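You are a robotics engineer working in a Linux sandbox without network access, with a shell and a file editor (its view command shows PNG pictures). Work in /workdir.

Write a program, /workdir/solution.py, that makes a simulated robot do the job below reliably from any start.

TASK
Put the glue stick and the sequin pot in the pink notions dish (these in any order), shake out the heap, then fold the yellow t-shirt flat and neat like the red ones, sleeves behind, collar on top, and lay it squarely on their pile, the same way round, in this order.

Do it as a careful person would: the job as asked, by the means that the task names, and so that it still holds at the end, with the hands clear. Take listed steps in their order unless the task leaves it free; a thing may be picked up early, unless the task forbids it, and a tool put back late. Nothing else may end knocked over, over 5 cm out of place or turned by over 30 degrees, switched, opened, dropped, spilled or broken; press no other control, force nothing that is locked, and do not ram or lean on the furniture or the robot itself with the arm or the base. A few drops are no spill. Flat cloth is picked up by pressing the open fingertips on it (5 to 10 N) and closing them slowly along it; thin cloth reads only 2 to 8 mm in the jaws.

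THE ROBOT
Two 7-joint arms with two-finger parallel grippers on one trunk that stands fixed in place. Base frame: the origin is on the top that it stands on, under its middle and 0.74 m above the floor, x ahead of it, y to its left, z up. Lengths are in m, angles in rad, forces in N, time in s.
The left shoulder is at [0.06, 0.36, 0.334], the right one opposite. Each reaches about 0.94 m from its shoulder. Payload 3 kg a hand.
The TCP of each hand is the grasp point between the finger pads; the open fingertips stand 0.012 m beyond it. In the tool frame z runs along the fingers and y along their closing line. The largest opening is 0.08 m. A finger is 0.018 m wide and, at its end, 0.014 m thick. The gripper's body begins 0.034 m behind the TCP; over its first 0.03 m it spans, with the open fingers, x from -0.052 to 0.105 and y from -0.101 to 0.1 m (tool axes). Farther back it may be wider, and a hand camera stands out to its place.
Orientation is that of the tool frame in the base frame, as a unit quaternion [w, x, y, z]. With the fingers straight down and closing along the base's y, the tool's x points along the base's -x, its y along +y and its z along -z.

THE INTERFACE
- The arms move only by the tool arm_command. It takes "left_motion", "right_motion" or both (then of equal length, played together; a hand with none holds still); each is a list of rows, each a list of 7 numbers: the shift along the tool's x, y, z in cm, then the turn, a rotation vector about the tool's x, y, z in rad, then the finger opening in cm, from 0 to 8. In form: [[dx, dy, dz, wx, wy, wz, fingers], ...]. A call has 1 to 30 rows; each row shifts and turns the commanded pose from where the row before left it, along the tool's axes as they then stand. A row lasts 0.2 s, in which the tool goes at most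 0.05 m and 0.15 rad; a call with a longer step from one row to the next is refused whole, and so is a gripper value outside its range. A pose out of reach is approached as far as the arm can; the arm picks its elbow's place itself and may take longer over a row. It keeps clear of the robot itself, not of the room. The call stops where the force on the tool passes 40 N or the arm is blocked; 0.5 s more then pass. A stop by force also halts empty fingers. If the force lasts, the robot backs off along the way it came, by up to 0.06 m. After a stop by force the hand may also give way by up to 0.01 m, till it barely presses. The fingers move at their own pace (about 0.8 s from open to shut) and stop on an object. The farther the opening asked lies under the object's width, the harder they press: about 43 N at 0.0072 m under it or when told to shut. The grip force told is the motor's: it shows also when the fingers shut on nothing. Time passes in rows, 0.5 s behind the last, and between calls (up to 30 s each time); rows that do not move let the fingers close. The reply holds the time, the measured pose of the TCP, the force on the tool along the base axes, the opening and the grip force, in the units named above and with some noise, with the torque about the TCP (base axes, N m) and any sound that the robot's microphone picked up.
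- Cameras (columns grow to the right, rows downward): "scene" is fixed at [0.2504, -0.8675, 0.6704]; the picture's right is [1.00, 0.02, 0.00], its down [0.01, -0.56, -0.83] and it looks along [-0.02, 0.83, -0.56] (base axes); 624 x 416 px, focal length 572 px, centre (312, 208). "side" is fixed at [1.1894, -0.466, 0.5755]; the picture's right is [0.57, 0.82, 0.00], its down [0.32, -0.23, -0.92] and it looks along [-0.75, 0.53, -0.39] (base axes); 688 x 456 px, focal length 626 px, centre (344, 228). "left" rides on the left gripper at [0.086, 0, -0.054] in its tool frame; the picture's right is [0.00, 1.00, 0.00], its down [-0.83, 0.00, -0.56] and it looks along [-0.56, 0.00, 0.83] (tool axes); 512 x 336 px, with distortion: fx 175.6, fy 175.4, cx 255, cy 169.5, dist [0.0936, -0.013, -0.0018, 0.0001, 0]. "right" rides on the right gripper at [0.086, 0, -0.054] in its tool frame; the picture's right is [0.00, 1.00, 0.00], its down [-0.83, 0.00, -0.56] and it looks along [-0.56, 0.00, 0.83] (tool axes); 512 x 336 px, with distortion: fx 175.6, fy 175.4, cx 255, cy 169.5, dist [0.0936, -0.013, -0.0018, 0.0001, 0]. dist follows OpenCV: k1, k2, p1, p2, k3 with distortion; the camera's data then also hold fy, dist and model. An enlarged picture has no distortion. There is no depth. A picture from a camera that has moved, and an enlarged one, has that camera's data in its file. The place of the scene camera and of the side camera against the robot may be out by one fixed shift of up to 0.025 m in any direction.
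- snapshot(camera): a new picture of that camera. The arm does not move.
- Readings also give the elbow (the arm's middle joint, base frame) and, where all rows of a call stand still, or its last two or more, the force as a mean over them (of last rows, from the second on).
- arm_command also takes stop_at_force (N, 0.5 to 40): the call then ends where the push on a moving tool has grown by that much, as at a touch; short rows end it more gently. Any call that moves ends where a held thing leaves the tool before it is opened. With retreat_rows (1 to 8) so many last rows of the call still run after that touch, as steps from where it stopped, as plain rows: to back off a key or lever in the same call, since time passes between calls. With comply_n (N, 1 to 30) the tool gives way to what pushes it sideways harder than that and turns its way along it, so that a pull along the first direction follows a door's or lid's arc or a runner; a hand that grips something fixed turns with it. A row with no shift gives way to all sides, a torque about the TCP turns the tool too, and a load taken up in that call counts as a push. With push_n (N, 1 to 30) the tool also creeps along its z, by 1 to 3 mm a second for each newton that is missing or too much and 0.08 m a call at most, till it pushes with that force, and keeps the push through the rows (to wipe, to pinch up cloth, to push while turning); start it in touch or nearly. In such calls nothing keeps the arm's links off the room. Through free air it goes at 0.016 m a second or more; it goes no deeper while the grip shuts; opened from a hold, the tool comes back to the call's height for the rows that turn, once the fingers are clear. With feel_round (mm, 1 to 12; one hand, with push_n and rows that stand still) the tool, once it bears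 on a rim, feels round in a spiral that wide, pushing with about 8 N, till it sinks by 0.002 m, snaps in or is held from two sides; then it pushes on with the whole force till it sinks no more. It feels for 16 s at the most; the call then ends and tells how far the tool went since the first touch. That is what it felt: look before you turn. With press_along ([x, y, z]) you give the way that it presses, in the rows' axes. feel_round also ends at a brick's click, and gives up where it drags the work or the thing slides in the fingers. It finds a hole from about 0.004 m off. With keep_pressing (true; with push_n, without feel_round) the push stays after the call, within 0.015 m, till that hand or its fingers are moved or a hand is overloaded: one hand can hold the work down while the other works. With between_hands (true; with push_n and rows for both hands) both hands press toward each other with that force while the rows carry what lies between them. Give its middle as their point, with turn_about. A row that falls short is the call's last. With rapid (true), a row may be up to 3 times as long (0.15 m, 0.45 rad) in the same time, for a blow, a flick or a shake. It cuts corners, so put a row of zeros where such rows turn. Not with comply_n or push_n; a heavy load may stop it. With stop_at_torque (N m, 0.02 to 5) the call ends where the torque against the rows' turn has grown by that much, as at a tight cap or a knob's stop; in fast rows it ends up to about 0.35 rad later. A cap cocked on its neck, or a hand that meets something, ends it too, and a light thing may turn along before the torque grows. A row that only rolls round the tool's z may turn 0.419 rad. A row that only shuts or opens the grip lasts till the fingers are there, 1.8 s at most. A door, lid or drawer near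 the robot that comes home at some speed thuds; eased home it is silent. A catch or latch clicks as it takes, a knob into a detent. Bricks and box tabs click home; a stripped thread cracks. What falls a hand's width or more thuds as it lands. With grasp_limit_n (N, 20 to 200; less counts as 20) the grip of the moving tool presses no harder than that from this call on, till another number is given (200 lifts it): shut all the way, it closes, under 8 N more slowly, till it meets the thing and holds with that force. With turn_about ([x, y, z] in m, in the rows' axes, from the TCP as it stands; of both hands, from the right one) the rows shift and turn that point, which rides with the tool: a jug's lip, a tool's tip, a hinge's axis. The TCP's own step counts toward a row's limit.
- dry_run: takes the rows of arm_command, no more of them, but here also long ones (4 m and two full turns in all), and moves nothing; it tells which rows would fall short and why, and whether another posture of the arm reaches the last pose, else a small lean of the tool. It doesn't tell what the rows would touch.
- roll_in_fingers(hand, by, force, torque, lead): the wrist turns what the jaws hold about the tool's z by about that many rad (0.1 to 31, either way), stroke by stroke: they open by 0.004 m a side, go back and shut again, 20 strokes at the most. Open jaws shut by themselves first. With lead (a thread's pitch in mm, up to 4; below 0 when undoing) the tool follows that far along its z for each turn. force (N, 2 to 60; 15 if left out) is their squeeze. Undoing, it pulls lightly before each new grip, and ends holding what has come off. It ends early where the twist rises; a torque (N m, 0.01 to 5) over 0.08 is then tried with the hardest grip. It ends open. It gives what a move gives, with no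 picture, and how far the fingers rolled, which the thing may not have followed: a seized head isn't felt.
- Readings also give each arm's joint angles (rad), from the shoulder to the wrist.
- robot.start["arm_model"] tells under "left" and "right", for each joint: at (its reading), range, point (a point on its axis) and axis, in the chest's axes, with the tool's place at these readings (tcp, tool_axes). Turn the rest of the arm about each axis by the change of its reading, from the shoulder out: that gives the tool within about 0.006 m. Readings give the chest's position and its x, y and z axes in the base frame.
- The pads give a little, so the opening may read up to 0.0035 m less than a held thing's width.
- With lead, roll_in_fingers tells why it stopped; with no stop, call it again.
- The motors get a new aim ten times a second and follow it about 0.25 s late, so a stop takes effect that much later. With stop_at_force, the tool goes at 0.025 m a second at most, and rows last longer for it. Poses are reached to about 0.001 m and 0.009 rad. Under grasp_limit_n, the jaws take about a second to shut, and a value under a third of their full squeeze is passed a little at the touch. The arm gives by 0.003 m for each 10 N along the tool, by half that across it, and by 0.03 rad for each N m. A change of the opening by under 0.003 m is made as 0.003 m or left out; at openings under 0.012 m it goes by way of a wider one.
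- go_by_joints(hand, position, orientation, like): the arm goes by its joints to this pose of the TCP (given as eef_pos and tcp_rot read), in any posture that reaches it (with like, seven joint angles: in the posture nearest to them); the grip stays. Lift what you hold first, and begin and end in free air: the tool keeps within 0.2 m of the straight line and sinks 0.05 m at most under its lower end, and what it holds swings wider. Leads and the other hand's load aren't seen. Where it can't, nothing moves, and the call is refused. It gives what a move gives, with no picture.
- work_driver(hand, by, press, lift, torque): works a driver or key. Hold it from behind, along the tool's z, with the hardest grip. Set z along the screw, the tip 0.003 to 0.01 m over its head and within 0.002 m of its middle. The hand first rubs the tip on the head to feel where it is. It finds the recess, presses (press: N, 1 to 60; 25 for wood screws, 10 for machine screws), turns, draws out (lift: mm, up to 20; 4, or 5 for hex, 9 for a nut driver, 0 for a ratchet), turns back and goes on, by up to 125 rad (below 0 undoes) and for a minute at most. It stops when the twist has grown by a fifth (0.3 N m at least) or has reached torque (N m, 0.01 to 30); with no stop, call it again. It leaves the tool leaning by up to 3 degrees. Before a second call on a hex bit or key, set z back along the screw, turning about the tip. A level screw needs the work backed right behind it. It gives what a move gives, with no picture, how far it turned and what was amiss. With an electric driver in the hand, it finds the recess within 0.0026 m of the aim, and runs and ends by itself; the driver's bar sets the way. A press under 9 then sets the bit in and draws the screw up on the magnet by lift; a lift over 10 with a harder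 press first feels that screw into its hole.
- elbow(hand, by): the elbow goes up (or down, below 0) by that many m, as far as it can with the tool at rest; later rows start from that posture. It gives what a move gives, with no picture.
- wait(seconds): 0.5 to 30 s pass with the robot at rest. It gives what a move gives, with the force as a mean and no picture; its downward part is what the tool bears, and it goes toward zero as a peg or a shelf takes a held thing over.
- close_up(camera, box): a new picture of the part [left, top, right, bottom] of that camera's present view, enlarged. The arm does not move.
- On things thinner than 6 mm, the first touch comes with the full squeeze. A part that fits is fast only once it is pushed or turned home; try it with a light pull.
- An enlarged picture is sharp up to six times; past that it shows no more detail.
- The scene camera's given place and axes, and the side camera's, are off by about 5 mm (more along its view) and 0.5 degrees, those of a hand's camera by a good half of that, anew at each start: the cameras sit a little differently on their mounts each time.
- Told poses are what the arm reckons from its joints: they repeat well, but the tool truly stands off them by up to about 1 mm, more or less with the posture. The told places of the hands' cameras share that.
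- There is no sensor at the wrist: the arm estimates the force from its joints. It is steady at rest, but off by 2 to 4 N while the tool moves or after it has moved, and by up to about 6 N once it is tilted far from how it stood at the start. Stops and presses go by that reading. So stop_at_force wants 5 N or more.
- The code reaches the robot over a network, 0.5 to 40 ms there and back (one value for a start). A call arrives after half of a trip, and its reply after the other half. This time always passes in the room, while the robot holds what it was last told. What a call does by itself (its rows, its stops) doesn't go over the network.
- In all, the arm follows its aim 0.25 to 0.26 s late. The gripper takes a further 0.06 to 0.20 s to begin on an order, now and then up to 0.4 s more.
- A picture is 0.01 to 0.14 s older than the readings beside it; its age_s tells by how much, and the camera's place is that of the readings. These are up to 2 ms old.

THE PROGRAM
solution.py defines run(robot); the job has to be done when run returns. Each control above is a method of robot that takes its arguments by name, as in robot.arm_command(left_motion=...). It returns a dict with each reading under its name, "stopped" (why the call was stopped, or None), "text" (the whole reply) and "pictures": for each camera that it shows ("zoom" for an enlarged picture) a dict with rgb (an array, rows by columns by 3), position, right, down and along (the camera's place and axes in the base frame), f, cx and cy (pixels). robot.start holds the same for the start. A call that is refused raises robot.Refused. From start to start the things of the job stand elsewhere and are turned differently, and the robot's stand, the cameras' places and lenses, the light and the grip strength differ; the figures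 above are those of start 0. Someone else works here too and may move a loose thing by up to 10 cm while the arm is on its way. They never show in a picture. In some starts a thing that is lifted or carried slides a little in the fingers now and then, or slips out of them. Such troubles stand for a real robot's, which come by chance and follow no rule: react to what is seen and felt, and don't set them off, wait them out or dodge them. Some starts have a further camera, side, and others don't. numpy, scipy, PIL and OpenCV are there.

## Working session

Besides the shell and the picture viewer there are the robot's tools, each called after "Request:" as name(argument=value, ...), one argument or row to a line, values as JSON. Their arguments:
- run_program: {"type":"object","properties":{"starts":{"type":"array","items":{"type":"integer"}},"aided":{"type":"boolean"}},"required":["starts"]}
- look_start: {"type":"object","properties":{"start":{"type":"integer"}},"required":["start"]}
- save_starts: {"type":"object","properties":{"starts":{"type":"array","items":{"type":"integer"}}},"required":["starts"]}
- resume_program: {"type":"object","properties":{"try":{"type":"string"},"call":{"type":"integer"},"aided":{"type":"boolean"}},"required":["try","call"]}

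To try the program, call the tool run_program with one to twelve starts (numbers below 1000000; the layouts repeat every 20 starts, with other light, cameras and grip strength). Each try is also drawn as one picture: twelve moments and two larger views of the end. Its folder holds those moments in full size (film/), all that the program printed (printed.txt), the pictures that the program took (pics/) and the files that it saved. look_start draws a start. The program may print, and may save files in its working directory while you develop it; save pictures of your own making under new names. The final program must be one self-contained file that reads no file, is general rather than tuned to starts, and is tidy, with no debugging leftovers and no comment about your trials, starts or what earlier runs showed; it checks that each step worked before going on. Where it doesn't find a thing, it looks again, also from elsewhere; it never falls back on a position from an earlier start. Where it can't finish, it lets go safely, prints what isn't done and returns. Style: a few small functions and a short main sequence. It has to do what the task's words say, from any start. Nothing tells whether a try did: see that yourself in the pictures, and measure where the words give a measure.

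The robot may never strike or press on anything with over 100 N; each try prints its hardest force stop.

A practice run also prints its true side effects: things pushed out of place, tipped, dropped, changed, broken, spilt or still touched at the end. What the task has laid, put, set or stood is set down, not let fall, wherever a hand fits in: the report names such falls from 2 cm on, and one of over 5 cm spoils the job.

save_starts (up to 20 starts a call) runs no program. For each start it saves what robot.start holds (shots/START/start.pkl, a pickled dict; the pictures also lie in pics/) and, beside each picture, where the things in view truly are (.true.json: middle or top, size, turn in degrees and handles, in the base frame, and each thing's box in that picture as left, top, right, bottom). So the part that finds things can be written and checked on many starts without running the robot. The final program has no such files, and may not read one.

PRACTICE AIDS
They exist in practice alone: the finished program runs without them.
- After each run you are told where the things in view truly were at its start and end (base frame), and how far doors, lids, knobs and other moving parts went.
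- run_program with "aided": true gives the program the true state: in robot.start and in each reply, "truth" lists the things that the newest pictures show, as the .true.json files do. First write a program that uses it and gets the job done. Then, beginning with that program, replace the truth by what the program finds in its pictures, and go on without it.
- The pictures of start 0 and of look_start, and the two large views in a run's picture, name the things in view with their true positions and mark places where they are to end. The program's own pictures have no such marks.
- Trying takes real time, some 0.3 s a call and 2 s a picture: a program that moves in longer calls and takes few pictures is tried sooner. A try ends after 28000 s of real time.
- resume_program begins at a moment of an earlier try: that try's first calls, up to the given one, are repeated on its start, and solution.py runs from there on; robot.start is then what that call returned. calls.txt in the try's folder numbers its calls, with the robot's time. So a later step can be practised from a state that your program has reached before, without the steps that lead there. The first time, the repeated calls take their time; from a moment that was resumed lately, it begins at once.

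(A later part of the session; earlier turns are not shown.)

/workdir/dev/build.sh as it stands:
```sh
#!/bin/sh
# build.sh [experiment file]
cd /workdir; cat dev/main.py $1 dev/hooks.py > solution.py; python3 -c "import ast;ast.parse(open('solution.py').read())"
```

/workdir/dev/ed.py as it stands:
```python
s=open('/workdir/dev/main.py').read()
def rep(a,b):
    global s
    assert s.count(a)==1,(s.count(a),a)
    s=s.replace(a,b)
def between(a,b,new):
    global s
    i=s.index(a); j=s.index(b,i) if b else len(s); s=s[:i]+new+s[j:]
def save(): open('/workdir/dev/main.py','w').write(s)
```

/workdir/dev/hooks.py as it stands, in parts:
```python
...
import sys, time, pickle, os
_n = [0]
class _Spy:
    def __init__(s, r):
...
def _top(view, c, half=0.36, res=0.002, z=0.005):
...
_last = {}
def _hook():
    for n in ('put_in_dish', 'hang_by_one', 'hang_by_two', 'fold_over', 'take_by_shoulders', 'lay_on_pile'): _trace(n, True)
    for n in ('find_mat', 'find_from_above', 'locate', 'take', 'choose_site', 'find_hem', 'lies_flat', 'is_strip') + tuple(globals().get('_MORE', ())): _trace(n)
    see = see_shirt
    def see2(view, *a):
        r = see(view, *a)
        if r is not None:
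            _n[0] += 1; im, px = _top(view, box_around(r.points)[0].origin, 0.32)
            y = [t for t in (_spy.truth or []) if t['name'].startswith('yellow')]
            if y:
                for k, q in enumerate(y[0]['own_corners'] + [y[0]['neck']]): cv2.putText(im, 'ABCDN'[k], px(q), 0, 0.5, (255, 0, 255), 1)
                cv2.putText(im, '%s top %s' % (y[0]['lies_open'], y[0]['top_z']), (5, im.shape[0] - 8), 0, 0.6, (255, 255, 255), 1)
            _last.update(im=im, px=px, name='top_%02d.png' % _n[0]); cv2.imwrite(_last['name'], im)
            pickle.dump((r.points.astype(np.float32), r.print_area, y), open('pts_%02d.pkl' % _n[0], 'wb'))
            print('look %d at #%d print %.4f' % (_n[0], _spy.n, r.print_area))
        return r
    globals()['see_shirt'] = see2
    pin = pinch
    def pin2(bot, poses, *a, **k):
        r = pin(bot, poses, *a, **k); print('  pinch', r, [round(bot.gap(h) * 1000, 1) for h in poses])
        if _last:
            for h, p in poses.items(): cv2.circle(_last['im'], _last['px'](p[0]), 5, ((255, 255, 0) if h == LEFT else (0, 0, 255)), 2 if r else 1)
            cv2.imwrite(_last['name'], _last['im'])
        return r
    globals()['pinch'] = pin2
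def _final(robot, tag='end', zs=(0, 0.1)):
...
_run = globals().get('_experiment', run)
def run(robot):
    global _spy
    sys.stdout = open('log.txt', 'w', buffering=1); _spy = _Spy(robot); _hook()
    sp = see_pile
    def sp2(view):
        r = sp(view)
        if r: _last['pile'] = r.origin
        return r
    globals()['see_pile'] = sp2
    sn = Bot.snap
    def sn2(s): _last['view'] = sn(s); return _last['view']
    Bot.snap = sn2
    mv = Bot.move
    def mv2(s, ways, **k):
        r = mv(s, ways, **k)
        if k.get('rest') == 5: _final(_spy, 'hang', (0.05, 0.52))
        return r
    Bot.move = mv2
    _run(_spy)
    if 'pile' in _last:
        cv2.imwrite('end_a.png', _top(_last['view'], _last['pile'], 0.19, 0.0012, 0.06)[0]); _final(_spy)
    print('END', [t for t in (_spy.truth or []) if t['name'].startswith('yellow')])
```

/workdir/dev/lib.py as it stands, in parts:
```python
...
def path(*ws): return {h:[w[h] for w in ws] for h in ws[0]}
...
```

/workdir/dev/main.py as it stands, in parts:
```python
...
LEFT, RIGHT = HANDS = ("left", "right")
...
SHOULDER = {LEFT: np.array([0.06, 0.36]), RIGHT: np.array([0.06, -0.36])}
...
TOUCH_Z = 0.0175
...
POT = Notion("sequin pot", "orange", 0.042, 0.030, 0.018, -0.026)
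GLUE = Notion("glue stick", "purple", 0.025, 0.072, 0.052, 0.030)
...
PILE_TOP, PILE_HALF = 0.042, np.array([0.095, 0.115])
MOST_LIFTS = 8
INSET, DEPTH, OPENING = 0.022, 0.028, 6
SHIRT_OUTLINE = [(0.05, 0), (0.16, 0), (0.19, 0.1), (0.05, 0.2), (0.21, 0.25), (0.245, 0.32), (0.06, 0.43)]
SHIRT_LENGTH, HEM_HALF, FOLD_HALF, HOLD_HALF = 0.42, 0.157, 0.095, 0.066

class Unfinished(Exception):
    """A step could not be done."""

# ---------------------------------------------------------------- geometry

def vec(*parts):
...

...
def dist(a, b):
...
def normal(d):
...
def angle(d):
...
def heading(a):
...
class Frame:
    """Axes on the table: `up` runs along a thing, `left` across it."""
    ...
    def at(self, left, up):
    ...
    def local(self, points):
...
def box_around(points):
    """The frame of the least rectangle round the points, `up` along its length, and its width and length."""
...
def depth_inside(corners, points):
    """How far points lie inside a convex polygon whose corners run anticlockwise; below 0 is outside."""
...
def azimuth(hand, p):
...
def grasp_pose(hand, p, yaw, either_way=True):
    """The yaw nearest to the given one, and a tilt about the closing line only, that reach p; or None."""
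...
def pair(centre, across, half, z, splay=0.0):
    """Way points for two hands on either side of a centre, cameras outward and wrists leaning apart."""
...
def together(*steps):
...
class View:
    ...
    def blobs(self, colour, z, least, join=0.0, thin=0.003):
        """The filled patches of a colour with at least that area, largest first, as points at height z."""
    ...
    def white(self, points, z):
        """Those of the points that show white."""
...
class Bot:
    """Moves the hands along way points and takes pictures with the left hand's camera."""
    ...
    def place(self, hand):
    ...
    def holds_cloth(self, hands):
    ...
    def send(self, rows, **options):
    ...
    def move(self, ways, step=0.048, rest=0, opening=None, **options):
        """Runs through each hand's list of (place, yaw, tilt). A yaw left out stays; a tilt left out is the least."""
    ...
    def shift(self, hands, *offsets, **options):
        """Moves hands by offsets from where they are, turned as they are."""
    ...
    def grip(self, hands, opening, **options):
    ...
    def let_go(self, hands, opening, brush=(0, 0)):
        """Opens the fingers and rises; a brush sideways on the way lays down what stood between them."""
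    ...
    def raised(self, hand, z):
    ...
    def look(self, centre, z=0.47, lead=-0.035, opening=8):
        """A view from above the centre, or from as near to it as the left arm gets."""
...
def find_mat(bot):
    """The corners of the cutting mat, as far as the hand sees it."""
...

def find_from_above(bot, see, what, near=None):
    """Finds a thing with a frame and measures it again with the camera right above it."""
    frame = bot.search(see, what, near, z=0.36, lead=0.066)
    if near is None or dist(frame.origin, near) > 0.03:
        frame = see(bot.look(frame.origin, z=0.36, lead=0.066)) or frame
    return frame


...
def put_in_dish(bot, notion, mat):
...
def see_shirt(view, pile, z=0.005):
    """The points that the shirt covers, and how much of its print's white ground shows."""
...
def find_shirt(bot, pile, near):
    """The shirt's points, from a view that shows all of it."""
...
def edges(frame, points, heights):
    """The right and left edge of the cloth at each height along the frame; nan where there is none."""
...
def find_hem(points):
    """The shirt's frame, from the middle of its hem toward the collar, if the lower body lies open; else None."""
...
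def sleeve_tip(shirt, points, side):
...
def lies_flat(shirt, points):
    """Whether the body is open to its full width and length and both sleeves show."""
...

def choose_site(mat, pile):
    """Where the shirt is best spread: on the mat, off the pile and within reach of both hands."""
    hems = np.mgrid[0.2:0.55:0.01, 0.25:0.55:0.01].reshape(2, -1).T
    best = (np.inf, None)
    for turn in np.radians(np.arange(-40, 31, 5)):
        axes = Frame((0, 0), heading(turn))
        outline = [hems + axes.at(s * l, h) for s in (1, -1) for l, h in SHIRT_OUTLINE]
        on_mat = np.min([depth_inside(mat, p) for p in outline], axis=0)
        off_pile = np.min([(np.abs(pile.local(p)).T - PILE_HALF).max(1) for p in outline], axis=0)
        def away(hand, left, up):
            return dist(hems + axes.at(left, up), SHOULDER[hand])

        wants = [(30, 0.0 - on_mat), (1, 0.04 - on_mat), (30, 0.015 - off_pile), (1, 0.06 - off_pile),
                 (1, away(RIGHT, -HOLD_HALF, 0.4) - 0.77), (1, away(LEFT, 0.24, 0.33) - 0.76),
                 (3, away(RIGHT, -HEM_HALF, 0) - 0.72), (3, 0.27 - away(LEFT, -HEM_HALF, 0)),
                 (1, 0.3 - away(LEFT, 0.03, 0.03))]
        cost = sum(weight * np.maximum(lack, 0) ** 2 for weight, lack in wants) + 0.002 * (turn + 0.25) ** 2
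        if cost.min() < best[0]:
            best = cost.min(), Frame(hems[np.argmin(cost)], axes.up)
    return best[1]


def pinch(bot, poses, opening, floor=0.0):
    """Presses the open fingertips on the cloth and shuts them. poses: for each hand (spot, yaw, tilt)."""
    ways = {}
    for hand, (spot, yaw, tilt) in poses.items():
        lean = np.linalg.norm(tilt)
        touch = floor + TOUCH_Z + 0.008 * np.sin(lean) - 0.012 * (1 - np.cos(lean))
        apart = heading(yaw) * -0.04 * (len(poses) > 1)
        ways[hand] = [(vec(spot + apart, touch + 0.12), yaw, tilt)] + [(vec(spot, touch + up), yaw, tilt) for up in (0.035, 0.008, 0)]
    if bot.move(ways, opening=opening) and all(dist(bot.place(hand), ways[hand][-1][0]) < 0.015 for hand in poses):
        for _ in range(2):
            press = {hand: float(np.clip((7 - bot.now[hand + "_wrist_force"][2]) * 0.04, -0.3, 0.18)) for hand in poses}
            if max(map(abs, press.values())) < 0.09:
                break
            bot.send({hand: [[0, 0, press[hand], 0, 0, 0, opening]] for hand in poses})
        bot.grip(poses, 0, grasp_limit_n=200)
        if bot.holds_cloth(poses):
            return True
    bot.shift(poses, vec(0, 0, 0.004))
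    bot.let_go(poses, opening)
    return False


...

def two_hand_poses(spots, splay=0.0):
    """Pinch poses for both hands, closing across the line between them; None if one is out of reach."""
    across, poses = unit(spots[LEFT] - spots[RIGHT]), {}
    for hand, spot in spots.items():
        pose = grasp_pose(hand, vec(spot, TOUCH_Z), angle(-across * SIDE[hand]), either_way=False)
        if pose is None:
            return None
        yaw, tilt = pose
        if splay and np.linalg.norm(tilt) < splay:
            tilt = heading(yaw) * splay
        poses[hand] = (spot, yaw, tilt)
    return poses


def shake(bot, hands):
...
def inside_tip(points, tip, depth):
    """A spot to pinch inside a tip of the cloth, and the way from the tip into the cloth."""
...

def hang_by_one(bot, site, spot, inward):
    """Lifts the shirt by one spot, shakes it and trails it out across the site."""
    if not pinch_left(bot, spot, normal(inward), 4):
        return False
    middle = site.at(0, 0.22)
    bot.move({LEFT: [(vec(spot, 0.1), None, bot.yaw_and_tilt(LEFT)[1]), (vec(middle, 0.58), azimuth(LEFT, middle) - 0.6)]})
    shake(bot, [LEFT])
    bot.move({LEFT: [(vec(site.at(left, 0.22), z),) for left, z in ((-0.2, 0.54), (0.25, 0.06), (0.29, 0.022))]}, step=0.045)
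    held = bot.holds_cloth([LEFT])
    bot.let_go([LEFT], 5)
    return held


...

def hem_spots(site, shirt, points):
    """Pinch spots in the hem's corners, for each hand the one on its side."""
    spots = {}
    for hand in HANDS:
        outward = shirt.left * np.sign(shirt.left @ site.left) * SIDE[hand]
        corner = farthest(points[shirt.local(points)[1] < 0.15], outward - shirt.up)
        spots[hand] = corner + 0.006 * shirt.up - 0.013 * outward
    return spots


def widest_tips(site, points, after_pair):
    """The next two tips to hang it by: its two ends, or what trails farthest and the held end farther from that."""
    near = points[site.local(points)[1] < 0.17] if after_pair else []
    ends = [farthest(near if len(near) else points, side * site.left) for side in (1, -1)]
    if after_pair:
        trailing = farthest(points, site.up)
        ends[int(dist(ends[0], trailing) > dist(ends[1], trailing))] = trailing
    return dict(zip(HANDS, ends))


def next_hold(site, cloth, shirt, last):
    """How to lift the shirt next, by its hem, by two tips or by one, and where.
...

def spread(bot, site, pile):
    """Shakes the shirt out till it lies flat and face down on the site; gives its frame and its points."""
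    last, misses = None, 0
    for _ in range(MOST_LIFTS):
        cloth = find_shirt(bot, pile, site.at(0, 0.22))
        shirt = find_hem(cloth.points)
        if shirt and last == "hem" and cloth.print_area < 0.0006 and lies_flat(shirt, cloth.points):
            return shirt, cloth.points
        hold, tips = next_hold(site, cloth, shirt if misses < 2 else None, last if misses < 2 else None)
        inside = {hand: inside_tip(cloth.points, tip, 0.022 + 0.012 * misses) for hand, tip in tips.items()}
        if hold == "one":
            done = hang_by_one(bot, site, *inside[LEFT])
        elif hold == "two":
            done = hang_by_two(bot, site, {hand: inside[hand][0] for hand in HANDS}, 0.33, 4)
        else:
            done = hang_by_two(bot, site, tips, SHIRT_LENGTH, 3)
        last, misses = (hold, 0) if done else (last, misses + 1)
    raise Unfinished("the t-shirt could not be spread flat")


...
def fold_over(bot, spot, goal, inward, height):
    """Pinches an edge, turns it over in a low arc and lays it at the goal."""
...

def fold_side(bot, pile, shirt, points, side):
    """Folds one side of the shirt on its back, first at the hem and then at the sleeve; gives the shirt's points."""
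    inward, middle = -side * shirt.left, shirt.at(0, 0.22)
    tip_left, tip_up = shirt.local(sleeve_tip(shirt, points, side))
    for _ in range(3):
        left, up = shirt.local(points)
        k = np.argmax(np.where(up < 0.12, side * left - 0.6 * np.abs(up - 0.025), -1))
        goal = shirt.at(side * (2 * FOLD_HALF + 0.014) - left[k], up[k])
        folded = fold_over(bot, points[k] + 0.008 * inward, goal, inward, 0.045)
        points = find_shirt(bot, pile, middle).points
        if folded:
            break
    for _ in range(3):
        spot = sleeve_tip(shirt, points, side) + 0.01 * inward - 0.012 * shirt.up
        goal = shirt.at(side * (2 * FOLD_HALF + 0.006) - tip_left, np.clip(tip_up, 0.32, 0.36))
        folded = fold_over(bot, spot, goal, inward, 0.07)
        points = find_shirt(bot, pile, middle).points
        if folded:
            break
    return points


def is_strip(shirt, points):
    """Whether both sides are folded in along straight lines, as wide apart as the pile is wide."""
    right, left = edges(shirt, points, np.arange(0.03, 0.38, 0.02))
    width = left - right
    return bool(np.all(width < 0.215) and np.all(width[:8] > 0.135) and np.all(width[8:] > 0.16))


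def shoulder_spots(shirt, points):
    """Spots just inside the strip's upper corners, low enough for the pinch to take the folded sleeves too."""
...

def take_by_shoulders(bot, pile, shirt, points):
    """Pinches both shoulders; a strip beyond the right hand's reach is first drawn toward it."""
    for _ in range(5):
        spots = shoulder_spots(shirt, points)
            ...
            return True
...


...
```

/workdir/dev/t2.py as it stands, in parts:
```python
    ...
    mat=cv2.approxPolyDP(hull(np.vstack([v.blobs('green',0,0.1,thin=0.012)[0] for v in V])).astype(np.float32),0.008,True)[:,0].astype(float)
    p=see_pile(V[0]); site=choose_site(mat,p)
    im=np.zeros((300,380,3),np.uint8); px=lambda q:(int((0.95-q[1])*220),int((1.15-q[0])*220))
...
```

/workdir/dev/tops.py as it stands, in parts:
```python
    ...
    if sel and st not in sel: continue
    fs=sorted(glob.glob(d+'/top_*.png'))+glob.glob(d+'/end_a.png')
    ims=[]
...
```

View /workdir/dev/out/s.png

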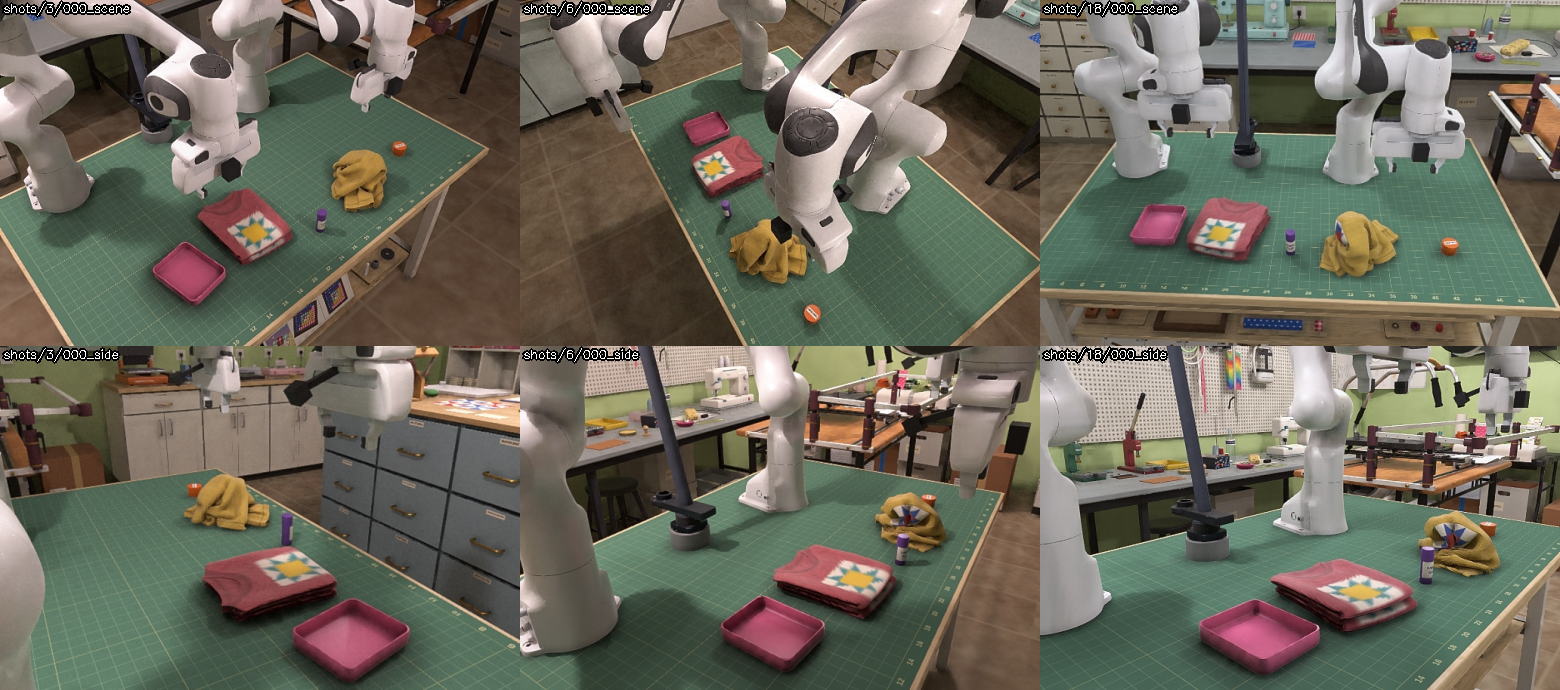

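```bash
cd /workdir && cp dev/main.py dev/main_022.py && python3 - <<'E'
import sys; sys.path.insert(0,'dev')
import ed
from ed import rep, between, save
rep('''MOST_LIFTS = 8
INSET, DEPTH, OPENING = 0.022, 0.028, 6
SHIRT_OUTLINE = [(0.05, 0), (0.16, 0), (0.19, 0.1), (0.05, 0.2), (0.21, 0.25), (0.245, 0.32), (0.06, 0.43)]
''','''MOST_LIFTS, MOST_FOLDS = 24, 4
INSET, DEPTH, OPENING, STRETCH, SLEEVE_DROP = 0.018, 0.024, 5, 0.002, 0.015
SHIRT_OUTLINE = [(0.05, 0), (0.16, 0), (0.19, 0.1), (0.05, 0.2), (0.19, 0.19), (0.21, 0.25), (0.245, 0.32), (0.06, 0.39)]
''')
between('def choose_site','def pinch(','''def site_cost(hems, axes, mat, pile):
    """For each place of the hem, how badly a shirt would lie there for the mat, the pile and the arms."""
    def away(hand, left, up):
        return dist(hems + axes.at(left, up), SHOULDER[hand])

    outline = [hems + axes.at(side * left, up) for side in (1, -1) for left, up in SHIRT_OUTLINE]
    on_mat = np.min([depth_inside(mat, p) for p in outline], axis=0)
    off_pile = np.min([off_pile_by(pile, p) for p in outline], axis=0)
    off_foot = np.min([away(LEFT, left, 0) for left in np.linspace(-HEM_HALF, HEM_HALF, 7)], axis=0)
    lacks = [(1000, -on_mat), (1, 0.06 - on_mat), (1000, 0.015 - off_pile), (1, 0.06 - off_pile),
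             (100, 0.18 - off_foot), (1, 0.27 - off_foot), (3, 0.27 - away(LEFT, -HEM_HALF, 0)),
             (3, away(RIGHT, -HEM_HALF, 0) - 0.72), (2, away(RIGHT, -HOLD_HALF, 0.4) - 0.78),
             (1, away(LEFT, 0.24, 0.33) - 0.76)]
    return sum(weight * np.maximum(lack, 0) ** 2 for weight, lack in lacks) + 0.002 * (angle(axes.up) + 0.25) ** 2


def choose_site(mat, pile):
    """Where the shirt is best spread: on the mat, off the pile and within reach of both hands."""
    hems = np.mgrid[0.2:0.55:0.005, 0.25:0.55:0.005].reshape(2, -1).T
    turns = np.radians(np.arange(-40, 31, 2.5))
    costs = np.array([site_cost(hems, Frame((0, 0), heading(turn)), mat, pile) for turn in turns])
    turn, hem = np.unravel_index(np.argmin(costs), costs.shape)
    return Frame(hems[hem], heading(turns[turn]))


''')
rep('''def find_from_above(''','''def off_pile_by(pile, points):
    """How far points lie outside the pile's edges; below 0 is on it."""
    return (np.abs(pile.local(points)).T - PILE_HALF).max(-1)


def find_from_above(''')
save()
E
cat >> dev/t2.py <<'E'
E
sed -i 's/p=see_pile(V\[0\]); site=choose_site(mat,p)/p=see_pile(V[0]); import time; t0=time.time(); site=choose_site(mat,p); print(f[5:16],np.round(site.origin,3),round(np.degrees(angle(site.up))),"Rsh %.3f"%dist(site.at(-0.075,0.39),SHOULDER[RIGHT]),"foot %.3f"%min(dist(site.at(l,0),SHOULDER[LEFT]) for l in np.linspace(-.157,.157,9)),"edge %.3f"%depth_inside(mat,site.at(0,0.435)),"t %.2f"%(time.time()-t0))/' dev/t2.py && python3 dev/t2.py; grep -h choose_site runs/022_*/log.txt
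```

```text
019_start20 [0.325 0.31 ] -20 Rsh 0.764 foot 0.266 edge 0.056 t 0.06
019_start23 [0.31  0.385] -15 Rsh 0.834 foot 0.235 edge 0.027 t 0.06
019_start24 [0.36  0.355] -28 Rsh 0.770 foot 0.269 edge 0.041 t 0.05
019_start26 [0.225 0.34 ] 0 Rsh 0.836 foot 0.166 edge -0.048 t 0.06
019_start29 [0.395 0.36 ] -32 Rsh 0.767 foot 0.283 edge 0.062 t 0.05
019_start30 [0.32  0.285] -18 Rsh 0.761 foot 0.271 edge 0.106 t 0.06
019_start31 [0.38 0.3 ] -25 Rsh 0.771 foot 0.315 edge 0.048 t 0.05
019_start33 [0.375 0.365] -30 Rsh 0.771 foot 0.270 edge 0.093 t 0.05
019_start37 [0.335 0.32 ] -23 Rsh 0.762 foot 0.270 edge 0.051 t 0.06
019_start38 [0.22  0.335] 0 Rsh 0.829 foot 0.161 edge -0.046 t 0.06
< choose_site F(0.370,0.360,-30)
< choose_site F(0.370,0.300,-25)
< choose_site F(0.400,0.360,-35)
< choose_site F(0.320,0.310,-20)
< choose_site F(0.370,0.360,-30)
< choose_site F(0.400,0.360,-35)
< choose_site F(0.370,0.300,-25)
< choose_site F(0.410,0.350,-35)
< choose_site F(0.320,0.310,-20)
< choose_site F(0.380,0.340,-30)
< choose_site F(0.370,0.300,-25)
< choose_site F(0.400,0.360,-35)
```

View /workdir/dev/out/s.png

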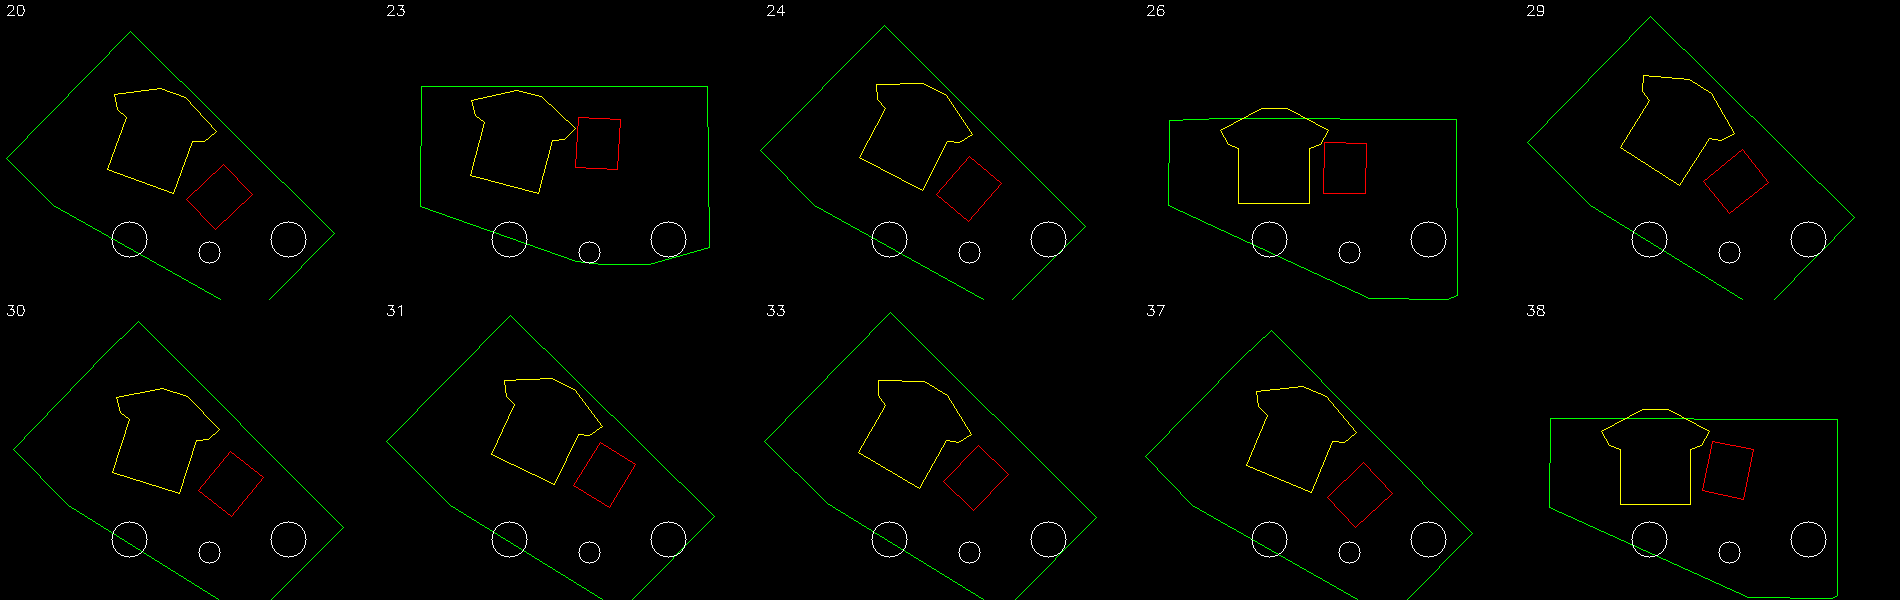

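```bash
cd /workdir && python3 - <<'E'
import sys; sys.path.insert(0,'dev')
import ed
from ed import rep, between, save
between('def pinch(','def two_hand_poses','''def press_on(bot, poses, opening, raised):
    """Sets the open fingertips on the cloth with about 7 N; on cloth that is raised off the table it feels its way."""
    ways = {}
    for hand, (spot, yaw, tilt) in poses.items():
        lean = np.linalg.norm(tilt)
        touch = TOUCH_Z + 0.008 * np.sin(lean) - 0.012 * (1 - np.cos(lean))
        apart = heading(yaw) * -0.04 * (len(poses) > 1)
        ways[hand] = [(vec(spot + apart, touch + 0.12), yaw, tilt)]
        ways[hand] += [(vec(spot, touch + up), yaw, tilt) for up in ((0.08,) if raised else (0.035, 0.008, 0))]
    if not bot.move(ways, opening=opening) or any(dist(bot.place(hand), ways[hand][-1][0]) > 0.015 for hand in poses):
        return False
    if raised:
        bot.shift(poses, vec(0, 0, -0.08), stop_at_force=6)
    for _ in range(4 if raised else 2):
        press = {hand: float(np.clip((7 - bot.now[hand + "_wrist_force"][2]) * 0.04, -0.3, 0.18)) for hand in poses}
        if max(map(abs, press.values())) < 0.09:
            break
        bot.send({hand: [[0, 0, press[hand], 0, 0, 0, opening]] for hand in poses})
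    return True


def pinch(bot, poses, opening, raised=False):
    """Pinches up the cloth, or lets go again if a hand gets none. poses: for each hand (spot, yaw, tilt)."""
    if press_on(bot, poses, opening, raised):
        bot.grip(poses, 0, grasp_limit_n=200)
        if bot.holds_cloth(poses):
            return True
    bot.shift(poses, vec(0, 0, 0.004))
    bot.let_go(poses, opening)
    return False


def pinch_left(bot, spot, closing, opening, raised=False):
    pose = grasp_pose(LEFT, vec(spot, TOUCH_Z), angle(normal(closing)))
    return pose is not None and pinch(bot, {LEFT: (spot, *pose)}, opening, raised)


def trail(bot, ways, step):
    """Lays held cloth down along the ways, to their ends even if a slip cuts the move short; tells if all held."""
    if not bot.move(ways, step=step):
        bot.move({hand: way[-1:] for hand, way in ways.items()}, step=step)
    return bot.holds_cloth(ways)


''')
between('def hang_by_one','def hem_spots','''def hang_by_one(bot, site, spot, inward, raised=False):
    """Lifts the shirt by one spot, shakes it and trails it out across the site."""
    if not pinch_left(bot, spot, normal(inward), 4, raised):
        return False
    middle = site.at(0, 0.22)
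    bot.move({LEFT: [bot.raised(LEFT, 0.4 if raised else 0.1), (vec(middle, 0.58), azimuth(LEFT, middle) - 0.6)]})
    shake(bot, [LEFT])
    path = [(-0.2, 0.54), (0.25, 0.06), (0.29, 0.022)]
    held = trail(bot, {LEFT: [(vec(site.at(left, 0.2), z),) for left, z in path]}, 0.045)
    bot.let_go([LEFT], 5)
    return held


def hang_by_two(bot, site, spots, drop, opening):
    """Lifts the shirt by two spots, draws it taut, shakes it and trails it toward the robot; it hangs `drop` deep."""
    poses = two_hand_poses(spots)
    if poses is None or not pinch(bot, poses, opening):
        return False
    half, middle = dist(*spots.values()) / 2, site.at(0.02, 0.22)
    lift = {hand: (vec(spot, 0.1), yaw, tilt) for hand, (spot, yaw, tilt) in poses.items()}
    bot.move(together(lift, pair(middle, site.left, max(half - 0.01, 0.14), drop + 0.1)))
    if drop < SHIRT_LENGTH and bot.holds_cloth(HANDS):
        taut = not bot.move(together(pair(middle, site.left, 0.27, drop + 0.1)), stop_at_force=6)
        half = dist(bot.place(LEFT), bot.place(RIGHT)) / 2 - 0.012 * taut
        bot.move(together(pair(middle, site.left, half, drop + 0.1)))
        shake(bot, HANDS)
    aside, end = max(0, half - 0.18), 0.015 if drop == SHIRT_LENGTH else 0.04
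    path = [(end + drop + 0.015, drop + 0.04), (end + drop + 0.015, drop), (end + 0.065, 0.05), (end, 0.02)]
    held = trail(bot, together(*[pair(site.at(aside, up), site.left, half + 0.002, z) for up, z in path]), 0.035)
    bot.let_go(HANDS, 2.5, -0.025 * site.up)
    return held


''')
rep("near = points[site.local(points)[1] < 0.17] if after_pair else []","near = points[site.local(points)[1] < 0.11] if after_pair else []")
between('def spread(','# ------------------------------------------------------------ folding'.replace('------------------------------------------------------------','-'*64),'''def take_off_pile(bot, site, pile, points):
    """Lifts cloth that has come to lie on the pile and trails it out on the site; tells whether there was any."""
    on_pile = points[off_pile_by(pile, points) < -0.02]
    if len(on_pile) < 0.03 * len(points):
        return False
    spot = on_pile[np.argmin(dist(on_pile, pile.at(-0.055, 0.07)))]
    hang_by_one(bot, site, *inside_tip(on_pile, spot, 0.005), raised=True)
    return True


def spread(bot, site, pile):
    """Shakes the shirt out till it lies flat and face down on the site; gives its frame and its points."""
    last, misses = None, 0
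    for _ in range(MOST_LIFTS):
        cloth = find_shirt(bot, pile, site.at(0, 0.22))
        if take_off_pile(bot, site, pile, cloth.points):
            last, misses = "one", 0
            continue
        shirt = find_hem(cloth.points)
        if shirt and last == "hem" and cloth.print_area < 0.0006 and lies_flat(shirt, cloth.points):
            return shirt, cloth.points
        hold, tips = next_hold(site, cloth, shirt if misses < 2 else None, last if misses < 2 else None)
        inside = {hand: inside_tip(cloth.points, tip, 0.022 + 0.012 * (misses % 4)) for hand, tip in tips.items()}
        if hold == "one":
            done = hang_by_one(bot, site, *inside[LEFT])
        elif hold == "two":
            done = hang_by_two(bot, site, {hand: inside[hand][0] for hand in HANDS}, 0.33, 4)
        else:
            done = hang_by_two(bot, site, tips, SHIRT_LENGTH, 3)
        misses = 0 if done and not hold == last == "hem" else misses + 1
        last = hold if done else last
    raise Unfinished("the t-shirt could not be spread flat")


''')
between('def fold_side','def is_strip','''def fold_side(bot, pile, shirt, points, side):
    """Folds in what lies out on one side, first at the hem and then at the sleeve; gives the shirt's points."""
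    inward, tip = -side * shirt.left, shirt.local(sleeve_tip(shirt, points, side))
    for _ in range(5):
        left, up = shirt.local(points)
        out = side * left > FOLD_HALF + 0.028
        if np.any(out & (up < 0.08)):
            k = np.argmax(np.where(up < 0.12, side * left - 0.6 * np.abs(up - 0.025), -1))
            goal = shirt.at(side * (2 * FOLD_HALF + 0.014) - left[k], up[k])
            fold_over(bot, points[k] + 0.008 * inward, goal, inward, 0.045)
        elif np.any(out & (up > 0.2)):
            edge = sleeve_tip(shirt, points, side)
            tip_left, tip_up = tip or shirt.local(edge)
            goal = shirt.at(side * (2 * FOLD_HALF + 0.008) - tip_left, np.clip(tip_up, 0.32, 0.36) - SLEEVE_DROP)
            if fold_over(bot, edge + 0.01 * inward - 0.012 * shirt.up, goal, inward, 0.07):
                tip = None
        else:
            break
        points = find_shirt(bot, pile, shirt.at(0, 0.22)).points
    return points


''')
between('def take_by_shoulders',None,'''def draw_nearer(bot, shirt, points, by):
    """Draws the strip's upper end toward the right hand."""
    edge = shirt.at(edges(shirt, points, [0.33])[0, 0] + 0.012, 0.33)
    if pinch_left(bot, edge, shirt.left, 4):
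        bot.shift([LEFT], vec(0, 0, 0.012), vec(-by * shirt.left, 0.012), step=0.02)
        bot.let_go([LEFT], 5, -0.015 * shirt.left)


def take_by_shoulders(bot, pile, shirt, points):
    """Pinches both shoulders; gives the strip's frame, or None if they are not to be had."""
    for _ in range(5):
        spots = shoulder_spots(shirt, points)
        poses = two_hand_poses(spots, splay=0.2)
        if poses is None:
            draw_nearer(bot, shirt, points, np.clip(1.2 * (dist(spots[RIGHT], SHOULDER[RIGHT]) - 0.79), 0.03, 0.1))
        elif pinch(bot, poses, OPENING):
            return shirt
        points = find_shirt(bot, pile, shirt.at(0, 0.22)).points
        box = box_around(points)[0]
        up = box.up * np.sign(box.up @ shirt.up)
        shirt = Frame(box.origin + up * ((points - box.origin) @ up).min(), up)
        if not is_strip(shirt, points):
            break
    return None


def lay_on_pile(bot, site, shirt, pile):
    """Lifts the strip, lays its hem half on the pile and turns the chest half over on it; tells if it got there."""
    half = dist(bot.place(LEFT), bot.place(RIGHT)) / 2 + STRETCH
    start = (bot.place(LEFT) + bot.place(RIGHT))[:2] / 2
    lift = [pair(start - back * shirt.up, shirt.left, half, z, 0.2) for back, z in ((0.03, 0.12), (0.14, 0.3), (0.2, 0.51))]
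    bot.move(together(*lift, pair(pile.at(0, 0.1), -pile.left, half, PILE_TOP + 0.47, 0.2)), step=0.035, rest=5)
    if not bot.holds_cloth(HANDS):
        trail(bot, together(*[pair(site.at(0, up), site.left, half, z, 0.2) for up, z in ((0.38, 0.5), (0.1, 0.03))]), 0.04)
        bot.let_go(HANDS, 5)
        return False
    path = [(0.1, 0.44), (0.026, 0.39), (-0.148, 0.21), (-0.058, 0.17), (0.018, 0.105), (0.058, 0.045)]
    trail(bot, together(*[pair(pile.at(0, up), -pile.left, half, PILE_TOP + z, 0.2) for up, z in path]), 0.03)
    bot.let_go(HANDS, 6.5)
    bot.move(together(pair(pile.at(0, -0.03), -pile.left, half + 0.06, 0.3, 0.1)))
    return True


def lies_neatly(bot, pile):
    """Whether the shirt covers the pile edge to edge, with its whole print flat on top and away from the collar."""
    view, z = bot.look(pile.origin, z=0.4, lead=0.066), PILE_TOP + 0.012
    cloth = see_shirt(view, pile, z)
    if cloth is None or cloth.print_area < 0.0035 or pile.local(view.white(cloth.points, z).mean(0))[1] > 0:
        return False
    extents = np.array([(part.max(), -part.min()) for part in pile.local(cloth.points)])
    sides = np.abs(edges(pile, cloth.points, np.arange(-0.08, 0.09, 0.02)))
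    bare = np.vstack([pile.origin] + view.blobs("red", PILE_TOP, 0.001))
    return bool(np.all(np.abs(extents - PILE_HALF[:, None]) < 0.022) and np.all(np.abs(extents.sum(1) - 2 * PILE_HALF) < 0.022)
                and np.all(sides > 0.065) and off_pile_by(pile, bare).max() < 0.02)


def fold_onto_pile(bot, mat):
    """Spreads, folds and lays the shirt, and begins again where the outcome is not neat."""
    pile = find_from_above(bot, see_pile, "pile of red t-shirts")
    for _ in range(MOST_FOLDS):
        site = choose_site(mat, pile)
        shirt, points = spread(bot, site, pile)
        for side in (-1, 1, -1):
            points = fold_side(bot, pile, shirt, points, side)
        if not is_strip(shirt, points):
            continue
        pile = find_from_above(bot, see_pile, "pile of red t-shirts", pile.origin)
        shirt = take_by_shoulders(bot, pile, shirt, points)
        if shirt and lay_on_pile(bot, site, shirt, pile) and lies_neatly(bot, pile):
            return
    raise Unfinished("the t-shirt does not lie neatly folded on the pile")


def let_go_safely(bot):
    """Sets down what the hands still hold and lifts them clear."""
    holding = [hand for hand in HANDS if bot.opening[hand] == 0]
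    if holding:
        bot.shift(holding, vec(0, 0, 0.025 - min(bot.place(hand)[2] for hand in holding)), stop_at_force=7)
        bot.let_go(holding, 7)


def run(robot):
    bot = Bot(robot)
    to_do = ["sequin pot in the dish", "glue stick in the dish", "t-shirt shaken out, folded and on the pile"]
    try:
        mat = find_mat(bot)
        for notion in (POT, GLUE):
            put_in_dish(bot, notion, mat)
            to_do.pop(0)
        fold_onto_pile(bot, mat)
    except (Unfinished, robot.Refused) as trouble:
        print("Not done: %s (%s)" % ("; ".join(to_do), trouble))
        let_go_safely(bot)
''')
save()
E
python3 - <<'E'
s=open('/workdir/dev/hooks.py').read()
s=s.replace("'lies_flat', 'is_strip')","'lies_flat', 'is_strip', 'lies_neatly')").replace("'take_by_shoulders', 'lay_on_pile')","'draw_nearer', 'take_by_shoulders', 'lay_on_pile')")
s=s.replace("""    _run(_spy)
    if 'pile' in _last:
        cv2.imwrite('end_a.png', _top(_last['view'], _last['pile'], 0.19, 0.0012, 0.06)[0]); _final(_spy)
""","""    ln = lies_neatly
    def ln2(bot, pile):
        r = ln(bot, pile); _last['k'] = _last.get('k', 0) + 1; tag = 'end%d' % _last['k']
        cv2.imwrite(tag + '_a.png', _top(_last['view'], pile.origin, 0.19, 0.0012, 0.054)[0]); _final(_spy, tag)
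        pickle.dump((_spy_pic[0], bot.gains, pile.origin, pile.up, _spy_pic[1], r), open(tag + '.pkl', 'wb'))
        return r
    globals()['lies_neatly'] = ln2
    _run(_spy)
""")
s=s.replace("def sn2(s): _last['view'] = sn(s); return _last['view']","def sn2(s): _last['view'] = sn(s); _spy_pic[:] = _spy.pic, _spy.truth; return _last['view']").replace("_n = [0]\n","_n = [0]; _spy_pic = []\n")
s=s.replace("        if k.get('rest') == 5: _final(_spy, 'hang', (0.05, 0.52))\n","        if k.get('rest') == 5 and globals().get('_HANG'): _final(_spy, 'hang', (0.05, 0.52))\n")
open('/workdir/dev/hooks.py','w').write(s)
E
sed -i "s#glob.glob(d+'/end_a.png')#sorted(glob.glob(d+'/end*_a.png'))#" dev/tops.py
cat > dev/x1.py <<'E'

import os
_st = int(os.getcwd().split('start')[-1])
INSET, DEPTH, OPENING, STRETCH, SLEEVE_DROP = [(0.018, 0.024, 5, 0.002, 0.015), (0.022, 0.038, 4, 0.002, 0.015), (0.018, 0.024, 5, 0.007, 0.015)][_st // 20 % 3]
MOST_FOLDS = 1
E
sh dev/build.sh dev/x1.py && python3 -m pyflakes dev/main.py 2>&1 | head; grep -n "def raised" -A3 dev/main.py
```

```text
python3.13: No module named pyflakes
319:    def raised(self, hand, z):
320-        p = self.place(hand)
321-        return (vec(p[:2], max(p[2], z)), *self.yaw_and_tilt(hand))
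322-
```

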